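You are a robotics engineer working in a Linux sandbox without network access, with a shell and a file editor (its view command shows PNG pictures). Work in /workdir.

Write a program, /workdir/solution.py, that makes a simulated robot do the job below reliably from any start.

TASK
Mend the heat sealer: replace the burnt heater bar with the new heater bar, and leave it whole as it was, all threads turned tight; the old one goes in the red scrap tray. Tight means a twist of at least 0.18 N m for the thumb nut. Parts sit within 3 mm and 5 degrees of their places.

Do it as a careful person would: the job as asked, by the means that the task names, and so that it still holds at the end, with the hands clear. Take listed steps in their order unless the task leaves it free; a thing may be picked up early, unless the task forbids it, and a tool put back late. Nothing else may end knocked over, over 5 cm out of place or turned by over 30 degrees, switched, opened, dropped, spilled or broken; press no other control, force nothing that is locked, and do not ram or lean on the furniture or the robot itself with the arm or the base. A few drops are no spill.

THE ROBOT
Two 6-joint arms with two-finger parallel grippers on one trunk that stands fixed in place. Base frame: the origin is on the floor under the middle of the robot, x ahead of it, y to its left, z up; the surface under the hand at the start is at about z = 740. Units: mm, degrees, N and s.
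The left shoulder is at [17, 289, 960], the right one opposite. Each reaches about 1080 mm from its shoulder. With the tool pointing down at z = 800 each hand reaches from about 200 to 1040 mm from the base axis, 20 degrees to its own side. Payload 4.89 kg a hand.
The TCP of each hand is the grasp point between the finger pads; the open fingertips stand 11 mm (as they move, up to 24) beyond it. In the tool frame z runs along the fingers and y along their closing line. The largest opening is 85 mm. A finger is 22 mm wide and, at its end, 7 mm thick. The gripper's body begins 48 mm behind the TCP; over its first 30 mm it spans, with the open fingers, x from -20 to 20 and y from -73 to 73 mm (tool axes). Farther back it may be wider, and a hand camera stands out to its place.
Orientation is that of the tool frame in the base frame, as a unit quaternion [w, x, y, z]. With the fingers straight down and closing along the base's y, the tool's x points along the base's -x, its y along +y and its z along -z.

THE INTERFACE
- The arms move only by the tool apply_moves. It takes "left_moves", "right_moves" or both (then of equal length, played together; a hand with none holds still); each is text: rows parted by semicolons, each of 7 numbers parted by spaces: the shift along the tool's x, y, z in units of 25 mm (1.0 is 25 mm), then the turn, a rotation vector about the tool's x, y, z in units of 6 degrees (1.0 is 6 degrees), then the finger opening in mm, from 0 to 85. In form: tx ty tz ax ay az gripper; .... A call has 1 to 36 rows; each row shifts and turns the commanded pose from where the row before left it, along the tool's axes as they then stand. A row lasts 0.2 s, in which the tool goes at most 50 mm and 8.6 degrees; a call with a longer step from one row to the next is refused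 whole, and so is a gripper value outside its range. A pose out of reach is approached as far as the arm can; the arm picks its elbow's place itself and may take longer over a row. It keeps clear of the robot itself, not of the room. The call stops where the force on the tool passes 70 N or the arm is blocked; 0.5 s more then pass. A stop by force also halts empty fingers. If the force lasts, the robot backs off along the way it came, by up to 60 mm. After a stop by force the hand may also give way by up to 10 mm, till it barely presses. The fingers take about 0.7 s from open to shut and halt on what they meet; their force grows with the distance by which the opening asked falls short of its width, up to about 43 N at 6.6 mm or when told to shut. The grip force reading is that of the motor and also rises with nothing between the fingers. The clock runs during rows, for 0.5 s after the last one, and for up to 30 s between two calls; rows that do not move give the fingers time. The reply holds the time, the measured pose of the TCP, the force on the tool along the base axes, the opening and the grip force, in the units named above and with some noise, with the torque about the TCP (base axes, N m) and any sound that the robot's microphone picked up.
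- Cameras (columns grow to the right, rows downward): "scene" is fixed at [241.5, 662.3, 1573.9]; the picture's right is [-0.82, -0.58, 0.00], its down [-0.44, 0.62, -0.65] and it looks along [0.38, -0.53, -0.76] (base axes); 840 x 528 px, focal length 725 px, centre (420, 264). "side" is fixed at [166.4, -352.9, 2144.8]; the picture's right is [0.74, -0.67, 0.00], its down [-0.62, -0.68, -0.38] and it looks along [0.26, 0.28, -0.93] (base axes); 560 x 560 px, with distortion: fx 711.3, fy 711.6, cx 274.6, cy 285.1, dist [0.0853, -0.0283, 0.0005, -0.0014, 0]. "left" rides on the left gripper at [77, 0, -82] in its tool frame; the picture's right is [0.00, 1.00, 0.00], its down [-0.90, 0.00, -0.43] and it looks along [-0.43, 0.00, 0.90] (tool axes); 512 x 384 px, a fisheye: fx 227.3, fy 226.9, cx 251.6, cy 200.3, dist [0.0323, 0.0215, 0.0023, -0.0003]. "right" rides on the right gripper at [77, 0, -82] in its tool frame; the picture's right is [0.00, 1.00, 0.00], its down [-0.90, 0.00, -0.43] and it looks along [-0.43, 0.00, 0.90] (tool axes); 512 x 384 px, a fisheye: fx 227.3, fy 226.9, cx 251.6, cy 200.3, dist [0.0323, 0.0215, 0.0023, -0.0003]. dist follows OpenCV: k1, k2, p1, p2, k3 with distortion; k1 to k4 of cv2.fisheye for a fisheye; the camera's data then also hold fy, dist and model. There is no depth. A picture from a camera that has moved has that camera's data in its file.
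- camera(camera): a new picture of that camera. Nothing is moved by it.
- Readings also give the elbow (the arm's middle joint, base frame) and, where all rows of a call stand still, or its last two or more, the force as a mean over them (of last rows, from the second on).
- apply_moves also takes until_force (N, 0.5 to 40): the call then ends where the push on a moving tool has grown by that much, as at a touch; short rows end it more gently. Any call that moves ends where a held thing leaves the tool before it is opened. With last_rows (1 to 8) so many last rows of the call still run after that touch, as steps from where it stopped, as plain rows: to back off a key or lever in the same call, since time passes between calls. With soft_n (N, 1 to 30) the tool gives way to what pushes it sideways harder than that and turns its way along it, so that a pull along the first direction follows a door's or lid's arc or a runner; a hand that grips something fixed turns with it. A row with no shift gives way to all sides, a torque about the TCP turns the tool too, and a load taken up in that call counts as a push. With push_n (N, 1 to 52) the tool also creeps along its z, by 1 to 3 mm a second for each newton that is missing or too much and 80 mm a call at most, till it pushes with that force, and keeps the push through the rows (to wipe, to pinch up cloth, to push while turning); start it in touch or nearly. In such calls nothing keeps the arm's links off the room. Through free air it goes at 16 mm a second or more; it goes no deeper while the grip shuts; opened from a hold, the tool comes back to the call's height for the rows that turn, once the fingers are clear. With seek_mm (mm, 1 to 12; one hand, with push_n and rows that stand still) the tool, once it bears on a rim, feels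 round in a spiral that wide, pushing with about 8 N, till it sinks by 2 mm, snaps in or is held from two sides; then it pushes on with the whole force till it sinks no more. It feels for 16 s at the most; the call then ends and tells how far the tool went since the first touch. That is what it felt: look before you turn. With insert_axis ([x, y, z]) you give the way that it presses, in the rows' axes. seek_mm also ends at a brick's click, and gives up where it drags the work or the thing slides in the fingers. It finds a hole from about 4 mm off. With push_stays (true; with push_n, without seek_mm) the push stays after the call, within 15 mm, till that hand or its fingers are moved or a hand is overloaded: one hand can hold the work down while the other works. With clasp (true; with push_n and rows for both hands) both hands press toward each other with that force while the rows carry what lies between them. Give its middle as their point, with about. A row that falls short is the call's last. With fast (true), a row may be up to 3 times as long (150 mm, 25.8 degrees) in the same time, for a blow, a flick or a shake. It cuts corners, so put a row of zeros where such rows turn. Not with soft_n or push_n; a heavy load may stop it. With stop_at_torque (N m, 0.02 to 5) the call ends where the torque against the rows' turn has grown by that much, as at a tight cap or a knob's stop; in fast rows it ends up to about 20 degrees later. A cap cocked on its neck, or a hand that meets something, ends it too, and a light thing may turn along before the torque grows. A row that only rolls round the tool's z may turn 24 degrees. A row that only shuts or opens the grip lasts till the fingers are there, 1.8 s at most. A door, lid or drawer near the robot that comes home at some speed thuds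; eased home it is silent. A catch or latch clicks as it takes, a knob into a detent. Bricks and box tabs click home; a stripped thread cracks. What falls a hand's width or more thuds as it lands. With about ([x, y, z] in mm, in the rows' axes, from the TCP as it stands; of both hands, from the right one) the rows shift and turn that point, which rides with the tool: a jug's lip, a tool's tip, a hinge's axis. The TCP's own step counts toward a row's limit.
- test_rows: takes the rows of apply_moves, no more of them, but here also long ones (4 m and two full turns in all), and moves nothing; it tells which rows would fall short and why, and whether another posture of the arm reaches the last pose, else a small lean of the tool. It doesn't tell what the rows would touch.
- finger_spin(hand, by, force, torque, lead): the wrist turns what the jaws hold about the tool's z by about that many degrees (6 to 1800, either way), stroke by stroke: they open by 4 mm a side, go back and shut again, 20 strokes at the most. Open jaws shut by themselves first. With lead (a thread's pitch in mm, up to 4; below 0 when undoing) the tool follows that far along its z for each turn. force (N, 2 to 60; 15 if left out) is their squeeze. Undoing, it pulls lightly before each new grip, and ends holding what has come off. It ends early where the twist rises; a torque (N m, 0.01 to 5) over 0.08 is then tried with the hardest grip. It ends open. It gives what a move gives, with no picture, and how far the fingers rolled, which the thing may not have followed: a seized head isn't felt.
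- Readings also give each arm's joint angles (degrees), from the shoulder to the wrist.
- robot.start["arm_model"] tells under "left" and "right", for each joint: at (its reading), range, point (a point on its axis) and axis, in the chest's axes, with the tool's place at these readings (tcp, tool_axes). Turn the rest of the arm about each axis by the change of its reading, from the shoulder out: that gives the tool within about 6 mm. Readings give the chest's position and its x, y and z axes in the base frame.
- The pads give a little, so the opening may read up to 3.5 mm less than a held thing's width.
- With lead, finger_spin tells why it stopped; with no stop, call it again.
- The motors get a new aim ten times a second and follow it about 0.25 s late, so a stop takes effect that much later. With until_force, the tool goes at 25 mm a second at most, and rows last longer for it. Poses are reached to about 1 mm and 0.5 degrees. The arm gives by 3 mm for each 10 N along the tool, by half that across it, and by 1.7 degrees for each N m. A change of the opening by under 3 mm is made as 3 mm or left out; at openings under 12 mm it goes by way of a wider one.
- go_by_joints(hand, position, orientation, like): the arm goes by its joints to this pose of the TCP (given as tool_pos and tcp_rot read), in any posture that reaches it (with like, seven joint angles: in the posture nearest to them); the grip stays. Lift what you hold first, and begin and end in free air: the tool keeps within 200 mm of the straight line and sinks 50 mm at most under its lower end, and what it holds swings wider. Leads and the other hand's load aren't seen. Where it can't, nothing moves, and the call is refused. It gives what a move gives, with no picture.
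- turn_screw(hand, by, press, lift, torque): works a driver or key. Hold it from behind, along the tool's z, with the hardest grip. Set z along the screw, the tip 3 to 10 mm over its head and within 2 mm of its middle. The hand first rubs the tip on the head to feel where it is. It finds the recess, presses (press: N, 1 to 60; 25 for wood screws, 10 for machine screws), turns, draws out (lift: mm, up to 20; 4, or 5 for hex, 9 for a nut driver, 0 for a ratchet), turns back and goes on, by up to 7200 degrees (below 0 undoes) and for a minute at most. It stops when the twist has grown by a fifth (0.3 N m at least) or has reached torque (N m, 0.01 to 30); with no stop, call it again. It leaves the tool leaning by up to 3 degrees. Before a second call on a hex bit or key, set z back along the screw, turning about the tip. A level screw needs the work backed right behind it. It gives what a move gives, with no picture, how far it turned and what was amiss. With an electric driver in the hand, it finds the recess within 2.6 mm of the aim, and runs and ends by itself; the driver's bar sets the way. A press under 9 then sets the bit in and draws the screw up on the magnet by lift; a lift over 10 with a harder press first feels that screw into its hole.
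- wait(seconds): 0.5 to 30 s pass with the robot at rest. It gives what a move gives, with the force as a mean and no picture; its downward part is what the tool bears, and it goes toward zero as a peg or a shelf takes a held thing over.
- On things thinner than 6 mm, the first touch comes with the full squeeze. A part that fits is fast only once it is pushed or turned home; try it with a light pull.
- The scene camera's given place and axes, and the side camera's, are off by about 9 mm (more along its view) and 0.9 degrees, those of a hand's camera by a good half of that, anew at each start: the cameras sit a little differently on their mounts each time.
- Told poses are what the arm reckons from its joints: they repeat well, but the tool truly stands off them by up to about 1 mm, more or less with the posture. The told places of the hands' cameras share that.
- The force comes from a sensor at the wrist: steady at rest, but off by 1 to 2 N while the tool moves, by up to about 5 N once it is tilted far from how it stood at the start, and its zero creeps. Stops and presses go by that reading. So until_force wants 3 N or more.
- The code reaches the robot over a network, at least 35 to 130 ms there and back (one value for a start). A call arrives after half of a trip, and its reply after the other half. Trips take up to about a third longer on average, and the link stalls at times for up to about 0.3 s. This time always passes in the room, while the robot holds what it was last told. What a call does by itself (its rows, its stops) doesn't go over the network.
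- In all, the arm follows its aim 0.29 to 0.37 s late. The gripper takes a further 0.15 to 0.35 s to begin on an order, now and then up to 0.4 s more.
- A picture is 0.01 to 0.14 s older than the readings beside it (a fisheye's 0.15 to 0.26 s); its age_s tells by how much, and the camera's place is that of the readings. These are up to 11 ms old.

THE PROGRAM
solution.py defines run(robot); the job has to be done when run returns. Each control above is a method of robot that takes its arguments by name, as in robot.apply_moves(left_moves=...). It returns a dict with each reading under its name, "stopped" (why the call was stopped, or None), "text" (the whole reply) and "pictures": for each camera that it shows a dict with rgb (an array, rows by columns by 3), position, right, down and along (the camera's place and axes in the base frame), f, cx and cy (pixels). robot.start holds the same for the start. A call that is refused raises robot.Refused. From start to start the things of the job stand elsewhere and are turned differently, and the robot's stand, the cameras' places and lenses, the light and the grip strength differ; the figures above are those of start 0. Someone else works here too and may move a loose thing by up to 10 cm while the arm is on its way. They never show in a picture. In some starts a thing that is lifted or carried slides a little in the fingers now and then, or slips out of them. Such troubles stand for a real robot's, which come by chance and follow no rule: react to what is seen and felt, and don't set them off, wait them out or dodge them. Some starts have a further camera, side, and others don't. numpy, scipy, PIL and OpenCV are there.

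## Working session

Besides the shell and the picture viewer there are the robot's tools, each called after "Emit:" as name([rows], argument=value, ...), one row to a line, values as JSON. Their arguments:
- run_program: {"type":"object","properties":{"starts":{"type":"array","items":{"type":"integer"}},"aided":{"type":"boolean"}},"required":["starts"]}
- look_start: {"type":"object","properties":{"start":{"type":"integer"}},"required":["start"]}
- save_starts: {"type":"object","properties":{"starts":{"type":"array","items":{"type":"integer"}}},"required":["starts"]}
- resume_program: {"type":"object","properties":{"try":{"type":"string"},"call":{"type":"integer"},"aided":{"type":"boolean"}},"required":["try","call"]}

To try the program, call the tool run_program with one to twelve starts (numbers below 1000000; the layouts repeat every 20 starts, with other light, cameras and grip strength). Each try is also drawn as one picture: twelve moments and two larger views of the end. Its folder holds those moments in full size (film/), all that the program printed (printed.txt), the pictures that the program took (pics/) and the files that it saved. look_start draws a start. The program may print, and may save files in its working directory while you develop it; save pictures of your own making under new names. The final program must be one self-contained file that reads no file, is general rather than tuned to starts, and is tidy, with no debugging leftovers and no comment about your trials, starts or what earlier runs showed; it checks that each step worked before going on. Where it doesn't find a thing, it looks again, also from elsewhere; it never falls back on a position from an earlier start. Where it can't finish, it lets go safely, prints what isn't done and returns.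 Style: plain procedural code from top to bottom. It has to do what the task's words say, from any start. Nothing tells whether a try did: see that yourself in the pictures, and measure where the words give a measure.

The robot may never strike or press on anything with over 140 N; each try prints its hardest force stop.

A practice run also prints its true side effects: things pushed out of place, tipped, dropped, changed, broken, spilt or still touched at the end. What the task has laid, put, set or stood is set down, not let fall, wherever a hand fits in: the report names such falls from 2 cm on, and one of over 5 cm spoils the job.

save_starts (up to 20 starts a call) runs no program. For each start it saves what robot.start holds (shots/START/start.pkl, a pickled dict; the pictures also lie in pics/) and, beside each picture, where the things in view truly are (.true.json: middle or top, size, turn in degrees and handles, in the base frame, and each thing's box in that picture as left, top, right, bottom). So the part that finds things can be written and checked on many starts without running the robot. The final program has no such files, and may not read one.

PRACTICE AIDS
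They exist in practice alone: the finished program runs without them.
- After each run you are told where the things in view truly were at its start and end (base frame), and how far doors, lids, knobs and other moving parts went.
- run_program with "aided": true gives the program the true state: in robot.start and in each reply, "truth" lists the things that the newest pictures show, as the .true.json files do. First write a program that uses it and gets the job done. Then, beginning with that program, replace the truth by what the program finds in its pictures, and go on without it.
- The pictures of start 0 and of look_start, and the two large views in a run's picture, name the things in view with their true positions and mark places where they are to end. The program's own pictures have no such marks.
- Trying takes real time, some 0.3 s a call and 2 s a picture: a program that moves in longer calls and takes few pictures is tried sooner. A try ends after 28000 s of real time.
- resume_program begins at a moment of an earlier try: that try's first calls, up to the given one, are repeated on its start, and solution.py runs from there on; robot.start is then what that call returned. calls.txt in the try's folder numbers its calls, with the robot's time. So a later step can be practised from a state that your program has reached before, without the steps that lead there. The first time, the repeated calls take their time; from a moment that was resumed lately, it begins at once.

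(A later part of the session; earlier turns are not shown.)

```bash
cd /workdir; ./lg.sh 024_start8 305 560 | head -150
```

```text
[306] r n9 {uf: 6} [446.1, 28.9, 821.8] yaw89.5 F [0.3, 0.8, -0.4] w 36.0
[308] r n3 {uf: 12} [445.9, 29.1, 829.9] yaw89.5 F [0.8, 0.3, -2.1] w 26.1
[308] >> start_nut (right, near nut)
[310] INDUCED DROP near nut
[310] >> fit_nut (right, near nut)
[313] cam thu[519, 159, 753]y-23.0 t90
[319] r n36 {uf: 4} [444.9, 1.2, 844] yaw-0.2 F [0.5, 1.2, 0] w 0.0 STOP31
[320] feel (right, [445.0 0.4 826.8 -0.2 0. ]) -> -6.6
[320] is_seated (right, near nut) -> False
[320] >> survey (right, near nut, [444.7 0.0 812.8 90.0 0. ])
[330] spot_part -> ([519.7 155.0 756.8 0. 0. ], False)
[333] r n22 {uf: 4} [520.6, 155.4, 788.8] yaw89.9 F [0.4, 0, 0.4] w 0.0 STOP15
[334] confirm (right, near nut, [519.7 155.0 756.8 0. 0. ]) -> [519.7 155.0 765. 0. 0. ]
[341] r n14 {uf: 6} [519.6, 155.1, 766.6] yaw90.1 F [0.6, 0.4, -0.8] w 36.0
[343] r n24 {uf: 12} [519.5, 155.4, 836] yaw90.1 F [-0.1, -0.2, -0.9] w 27.6
[343] >> lay_aside (right, ([ 529.5 -208.2 739.8 ], [ 529.3 -268.2 739.8 ], [ 469.5 -212.0 739.8 ]))
[345] r n6 {uf: 6} [529, -207.6, 772.9] yaw89.6 F [0, 0.5, -0.6] w 27.6
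[346] r n8 {uf: 5} [529, -207.6, 766.4] yaw89.6 F [1.3, -0.3, 0.5] w 27.6 STOP7
[351] cam thu[532, -205, 753]y-24.0 t90
[351] spot_part -> ([ 533. -209.6 756.8 0. 0. ], False)
[354] r n21 {uf: 4} [533.8, -210.3, 788.9] yaw90.1 F [0.8, 0.4, 0.7] w 0.0 STOP14
[355] confirm (right, near nut, [ 533. -209.6 756.8 0. 0. ]) -> [ 533. -209.6 765.1 0. 0. ]
[357] cam thu[531, -204, 753]y-24.0 t90
[361] tipped_pose (right, near nut, [ 533. -209.6 765.1 0. 0. ]) -> [ 527.5 -211.8 753.1 246.0 90. ]
[361] >> tip_nut (right, near nut, [ 527.5 -211.8 753.1 246.0 90. ])
[364] >> fit_nut (right, near nut)
[367] spot_sealer (view, [530.2 -0.2 795.8 -0.2 0. ], 150) -> (0.4, [584.2 -60.6 795.8 -28. 0. ])
[369] spot_sealer (view, [530.2 -0.2 795.8 -0.2 0. ], 150) -> (0.4, [585.1 -58.9 795.8 -28. 0. ])
[376] spot_part -> ([ 532.3 -207.9 756.8 0. 0. ], False)
[379] r n22 {uf: 4} [532.6, -208.1, 788.9] yaw90.2 F [0.2, 1, -0.4] w 0.0 STOP14
[380] confirm (right, near nut, [ 532.3 -207.9 756.8 0. 0. ]) -> [ 532.3 -207.9 765.1 0. 0. ]
[387] r n14 {uf: 6} [532.8, -208.1, 766.7] yaw89.9 F [0.3, 0.2, -0.2] w 35.7
[389] r n24 {uf: 12} [532.6, -207.8, 836.2] yaw89.9 F [0.7, 0, -1.8] w 27.6
[389] >> lay_aside (right, ([ 528.8 -204.6 739.8 ], [ 524.6 -264.6 739.8 ], [ 468.8 -204.4 739.8 ]))
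[391] r n6 {uf: 6} [528.2, -205.1, 772.9] yaw89.9 F [0.8, 0.5, 0] w 27.6
[392] r n8 {uf: 5} [528.5, -204.9, 766.4] yaw89.9 F [0.9, 0.4, 0.1] w 27.6 STOP8
[397] cam thu[530, -201, 753]y-24.0 t90
[397] spot_part -> ([ 530.5 -204.9 756.8 0. 0. ], False)
[400] r n21 {uf: 4} [530.2, -205.2, 788.9] yaw89.9 F [-0.1, 0.4, 0] w 0.0 STOP13
[401] confirm (right, near nut, [ 530.5 -204.9 756.8 0. 0. ]) -> [ 530.5 -204.9 765.1 0. 0. ]
[403] cam thu[531, -202, 753]y-24.0 t90
[407] tipped_pose (right, near nut, [ 530.5 -204.9 765.1 0. 0. ]) -> [ 527.9 -209.4 753.0 245.3 90. ]
[407] >> tip_nut (right, near nut, [ 527.9 -209.4 753.0 245.3 90. ])
[410] >> fit_nut (right, near nut)
[413] spot_sealer (view, [529.6 3.3 795.8 -0.2 0. ], 150) -> (0.4, [590.7 -61.0 795.8 -24. 0. ])
[415] spot_sealer (view, [529.6 3.3 795.8 -0.2 0. ], 150) -> (0.4, [590.7 -61.0 795.8 -24. 0. ])
[422] spot_part -> ([ 532.7 -205.3 756.8 0. 0. ], False)
[425] r n22 {uf: 4} [533.2, -204.6, 788.8] yaw90.2 F [0.8, -0.2, 0.2] w 0.0 STOP14
[426] confirm (right, near nut, [ 532.7 -205.3 756.8 0. 0. ]) -> [ 532.7 -205.3 765. 0. 0. ]
[433] r n14 {uf: 6} [533.5, -204.7, 766.3] yaw89.6 F [0.9, 0.4, -0.2] w 36.0
[435] r n24 {uf: 12} [532.9, -205.1, 835.8] yaw89.6 F [0.8, 0.5, -1.7] w 27.3
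[435] >> lay_aside (right, ([ 529.1 -205.1 739.8 ], [ 524.9 -265.1 739.8 ], [ 469.1 -204.9 739.8 ]))
[437] r n6 {uf: 6} [529.7, -205.2, 772.6] yaw90.2 F [0.9, 0.6, -0.2] w 27.3
[438] r n8 {uf: 5} [530, -205.1, 766.6] yaw90.2 F [0.6, 0.3, 0.1] w 27.3 STOP6
[443] cam thu[531, -203, 753]y-26.0 t90
[443] spot_part -> ([ 532. -207.1 756.8 0. 0. ], False)
[446] r n21 {uf: 4} [532.2, -206.9, 788.7] yaw90.2 F [1.4, 1.4, -0.2] w 0.0 STOP14
[447] confirm (right, near nut, [ 532. -207.1 756.8 0. 0. ]) -> [ 532. -207.1 764.9 0. 0. ]
[453] tipped_pose (right, near nut, [ 532. -207.1 764.9 0. 0. ]) -> [ 528.1 -211.1 752.8 243.7 90. ]
[453] >> tip_nut (right, near nut, [ 528.1 -211.1 752.8 243.7 90. ])
[456] >> fit_nut (right, near nut)
[459] spot_sealer (view, [529.8 2.8 795.8 -0.1 0. ], 150) -> (0.4, [589.9 -58.8 795.8 -24. 0. ])
[461] spot_sealer (view, [529.8 2.8 795.8 -0.1 0. ], 150) -> (0.4, [582.8 -59.2 795.8 -28. 0. ])
[463] spot_sealer (view, [529.8 2.8 795.8 -0.1 0. ], 150) -> (0.6, [537.8 0.8 795.8 0. 0. ])
[468] spot_part -> ([ 532.0 -206.9 756.8 0. 0. ], False)
[471] r n22 {uf: 4} [532.3, -206.8, 788.8] yaw89.8 F [0.4, 0.1, 0.5] w 0.0 STOP14
[472] confirm (right, near nut, [ 532.0 -206.9 756.8 0. 0. ]) -> [ 532.0 -206.9 765. 0. 0. ]
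[479] r n14 {uf: 6} [532.2, -206.6, 766.6] yaw90.0 F [1, -0.1, -0.1] w 35.1
[481] r n24 {uf: 12} [531.9, -206.7, 835.9] yaw90.0 F [0.6, -0.1, -1.1] w 27.3
[481] >> lay_aside (right, ([ 529.1 -204.9 739.8 ], [ 525.0 -264.9 739.8 ], [ 469.1 -204.8 739.8 ]))
[483] r n6 {uf: 6} [528.8, -204.5, 773.7] yaw90.0 F [1, 0.6, -0.8] w 27.3
[484] r n8 {uf: 5} [528.9, -204.6, 766.4] yaw90.0 F [1.1, 0.9, 0.3] w 27.3 STOP7
[489] cam thu[530, -202, 753]y-27.0 t90
[489] spot_part -> ([ 530.9 -206.6 756.8 0. 0. ], False)
[492] r n21 {uf: 4} [531.1, -206.8, 788.9] yaw90.0 F [1.5, 0, -0.2] w 0.0 STOP14
[493] confirm (right, near nut, [ 530.9 -206.6 756.8 0. 0. ]) -> [ 530.9 -206.6 765.1 0. 0. ]
[499] tipped_pose (right, near nut, [ 530.9 -206.6 765.1 0. 0. ]) -> [ 526.2 -209.8 752.8 242.2 90. ]
[499] >> tip_nut (right, near nut, [ 526.2 -209.8 752.8 242.2 90. ])
[502] >> fit_nut (right, near nut)
[505] spot_sealer (view, [529.5 3.0 795.8 -0.1 0. ], 150) -> (0.4, [583.4 -61.8 795.8 -28. 0. ])
[507] spot_sealer (view, [529.5 3.0 795.8 -0.1 0. ], 150) -> (0.4, [584.3 -60.0 795.8 -28. 0. ])
[514] spot_part -> ([ 530.9 -206.4 756.8 0. 0. ], False)
[517] r n22 {uf: 4} [530.7, -206.7, 788.8] yaw90.2 F [1.3, 1.4, -0.7] w 0.0 STOP14
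[518] confirm (right, near nut, [ 530.9 -206.4 756.8 0. 0. ]) -> [ 530.9 -206.4 765. 0. 0. ]
[525] r n14 {uf: 6} [531.8, -206, 766.8] yaw89.7 F [0.7, 0.7, -1] w 36.0
[527] r n24 {uf: 12} [531.5, -205.8, 836] yaw89.7 F [0.4, 0.1, -1.5] w 27.3
[527] >> lay_aside (right, ([ 529.2 -204.8 739.8 ], [ 529.1 -264.8 739.8], [ 469.2 -208.6 739.8 ]))
[529] r n6 {uf: 6} [529.2, -204.8, 773.2] yaw89.8 F [1.4, 0.8, -1.1] w 27.3
[530] r n8 {uf: 5} [528.9, -204.6, 766.5] yaw89.8 F [1.1, 0.6, -0.3] w 27.3 STOP7
[535] cam thu[529, -201, 753]y-29.0 t90
[535] spot_part -> ([ 530.9 -204.6 756.8 0. 0. ], False)
[538] r n21 {uf: 4} [531.3, -204.8, 788.7] yaw89.7 F [-0.6, 1, -0.2] w 0.0 STOP14
[539] confirm (right, near nut, [ 530.9 -204.6 756.8 0. 0. ]) -> [ 530.9 -204.6 764.9 0. 0. ]
[541] cam thu[530, -202, 753]y-29.0 t90
[545] tipped_pose (right, near nut, [ 530.9 -204.6 764.9 0. 0. ]) -> [ 526.1 -208.9 752.9 240.4 90. ]
[545] >> tip_nut (right, near nut, [ 526.1 -208.9 752.9 240.4 90. ])
[548] >> fit_nut (right, near nut)
[551] spot_sealer (view, [529.8 3.2 795.8 -0.1 0. ], 150) -> (0.4, [581.9 -60.7 795.8 -28. 0. ])
[553] spot_sealer (view, [529.8 3.2 795.8 -0.1 0. ], 150) -> (0.4, [582.8 -58.9 795.8 -28. 0. ])
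[560] spot_part -> ([ 531.1 -204.7 756.8 0. 0. ], False)
```

```bash
cd /workdir && ./lg.sh 024_start8 360 372 all; cat t34.py | head -50; cat t30.py | head -60
```

```text
[360] r n16 [533.9, -210, 855.3] e [ 0.9 -0.4 0.2] yaw79.6 F [0.4, 0, -1.2] T [-0, 0, -0] w 0.0
[361] tipped_pose (right, near nut, [ 533. -209.6 765.1 0. 0. ]) -> [ 527.5 -211.8 753.1 246.0 90. ]
[361] >> tip_nut (right, near nut, [ 527.5 -211.8 753.1 246.0 90. ])
[362] r n2 [534, -210, 855.4] e [ 0.7 -0.3 0.2] yaw79.6 F [0.5, -0.2, -0.9] T [-0, 0, -0] w 36.0
[363] r n27 [530.9, -208, 862] e [ 1.2 -1.1 38.8] yaw-175.5 F [0, -0.1, -0.8] T [-0, 0, -0] w 36.0
[364] r n12 [531, -206.9, 861.1] e [ 6.2 11.1 65.6] yaw-175.5 F [1.1, 0.1, -0.3] T [-0, 0.1, -0] w 36.0
[364] >> fit_nut (right, near nut)
[365] r n2 [531, -207.1, 861.4] e [ 0. -0.2 0.3] yaw-175.6 F [0.7, 0.1, -0.4] T [-0, 0, -0] w 36.0
[366] r n27 [530.5, -206, 862.3] e [ 8.3 -205.7 0.5] yaw-175.0 F [0.5, 0.6, -0.6] T [-0.1, 0, -0] w 36.0
[367] spot_sealer (view, [530.2 -0.2 795.8 -0.2 0. ], 150) -> (0.4, [584.2 -60.6 795.8 -28. 0. ])
[368] r n27 [531.2, -204.2, 862.4] e [ 9. -203.9 0.6] yaw-175.0 F [0.9, -0.1, -1.1] T [-0, 0.1, -0] w 36.0
[369] spot_sealer (view, [530.2 -0.2 795.8 -0.2 0. ], 150) -> (0.4, [585.1 -58.9 795.8 -28. 0. ])
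[370] r n29 [531.3, -203.2, 961.5] e [ 9.1 -202.9 -0.3] yaw-174.5 F [0.2, -0.3, -0.9] T [0, 0, -0] w 36.0
[372] r n29 [530.7, -201.1, 961.5] e [ 9.2 -204.5 99.7] yaw-174.5 F [0.7, 0.3, -1.2] T [-0, 0, -0] w 36.0
import numpy as np,final as F,io,contextlib
with contextlib.redirect_stdout(io.StringIO()): from t30 import ik,fk,M
def gap(h,p,c):
    q,cost=ik(h,p,F.pointing_down(0)); P,t,_=fk(h,q); chain=P[3:7]; pts=np.vstack([np.linspace(a,b,12) for a,b in zip(chain,chain[1:])])
    arm=np.linspace([165,0,50],[330,0,320],30)+c
    return np.linalg.norm(pts[:,None]-arm,axis=-1).min()
for c in ([430,-100,796],[580,-50,796],[430,100,796]):
    print(c)
    for x in (50,90,130,170,200): print(x,[int(gap('right',np.array(c)+[x,y,-30],c)) for y in (-130,-80,0,80,130,180,230)])
print('touch',gap('right',np.array([657,110,818]),[429,-95,796]),gap('right',np.array([629,88,847]),[429,-95,796]),gap('left',np.array([566,-241,796]),[430,-100,796]))
import pickle,numpy as np,final as F
from scipy.spatial.transform import Rotation as R
from scipy.optimize import least_squares
np.set_printoptions(precision=0,suppress=True,linewidth=170)
M=pickle.load(open('shots/3/start.pkl','rb'))['arm_model']
def fk(h,q):
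    m=M[h]; T=np.eye(4); pts=[]
    for p,ax,at,a in zip(m['point'],m['axis'],m['at'],q):
        p=np.array(p); pts.append((T@np.r_[p,1])[:3])
        r=R.from_rotvec(np.radians(a-at)*np.array(ax)).as_matrix(); A=np.eye(4);A[:3,:3]=r;A[:3,3]=p-r@p; T=T@A
    return np.array(pts)+[0,0,960],(T@np.r_[m['tcp'],1])[:3]+[0,0,960],T[:3,:3]@np.array(m['tool_axes']).T
def ik(h,p,ax):
    f=lambda q:np.r_[fk(h,q)[1]-p,200*R.from_matrix(fk(h,q)[2].T@ax).as_rotvec()]
    r=least_squares(f,M[h]['at']); return r.x,r.cost
def gap(h,p,ax,c):
    q,cost=ik(h,p,ax); P,t,_=fk(h,q); chain=np.vstack([P[3:],t]); pts=np.vstack([np.linspace(a,b,12) for a,b in zip(chain,chain[1:])])
    arm=np.linspace([165,0,50],[330,0,320],30)+c
    return '%s e%3.0f w%4.0f g%3.0f%s'%(h[0],q[3],q[5],np.linalg.norm(pts[:,None]-arm,axis=-1).min(),'!' if cost>1 else '')
print('the touch',gap('left',np.array([566,-241,775]),F.pointing_down(0),[430,-100,796]))
for c in ([430,-100,796],[580,-100,796],[430,0,796],[580,0,796],[430,50,796],[580,50,796],[580,100,796]):
  side=1 if c[1]<25 else -1
  for x,y in ((0,130),(70,190)) if side<0 else ((0,130),):
    mid=np.array(c)+[x,side*y,45]; o=[]
    for h,dx in (('left',-48),('right',0),('left',0),('right',-48)):
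        ax=R.from_rotvec(-F.SIDE[h]*np.pi/4*np.array([1,0,0])).as_matrix()@F.pointing_down(0)
        o.append(gap(h,mid-18*ax[:,2]+[dx,0,0],ax,c)+' / '+gap(h,mid+[dx,0,-75],F.pointing_down(0),c))
    print(c[:2],x,' | '.join(o[:2]))
```

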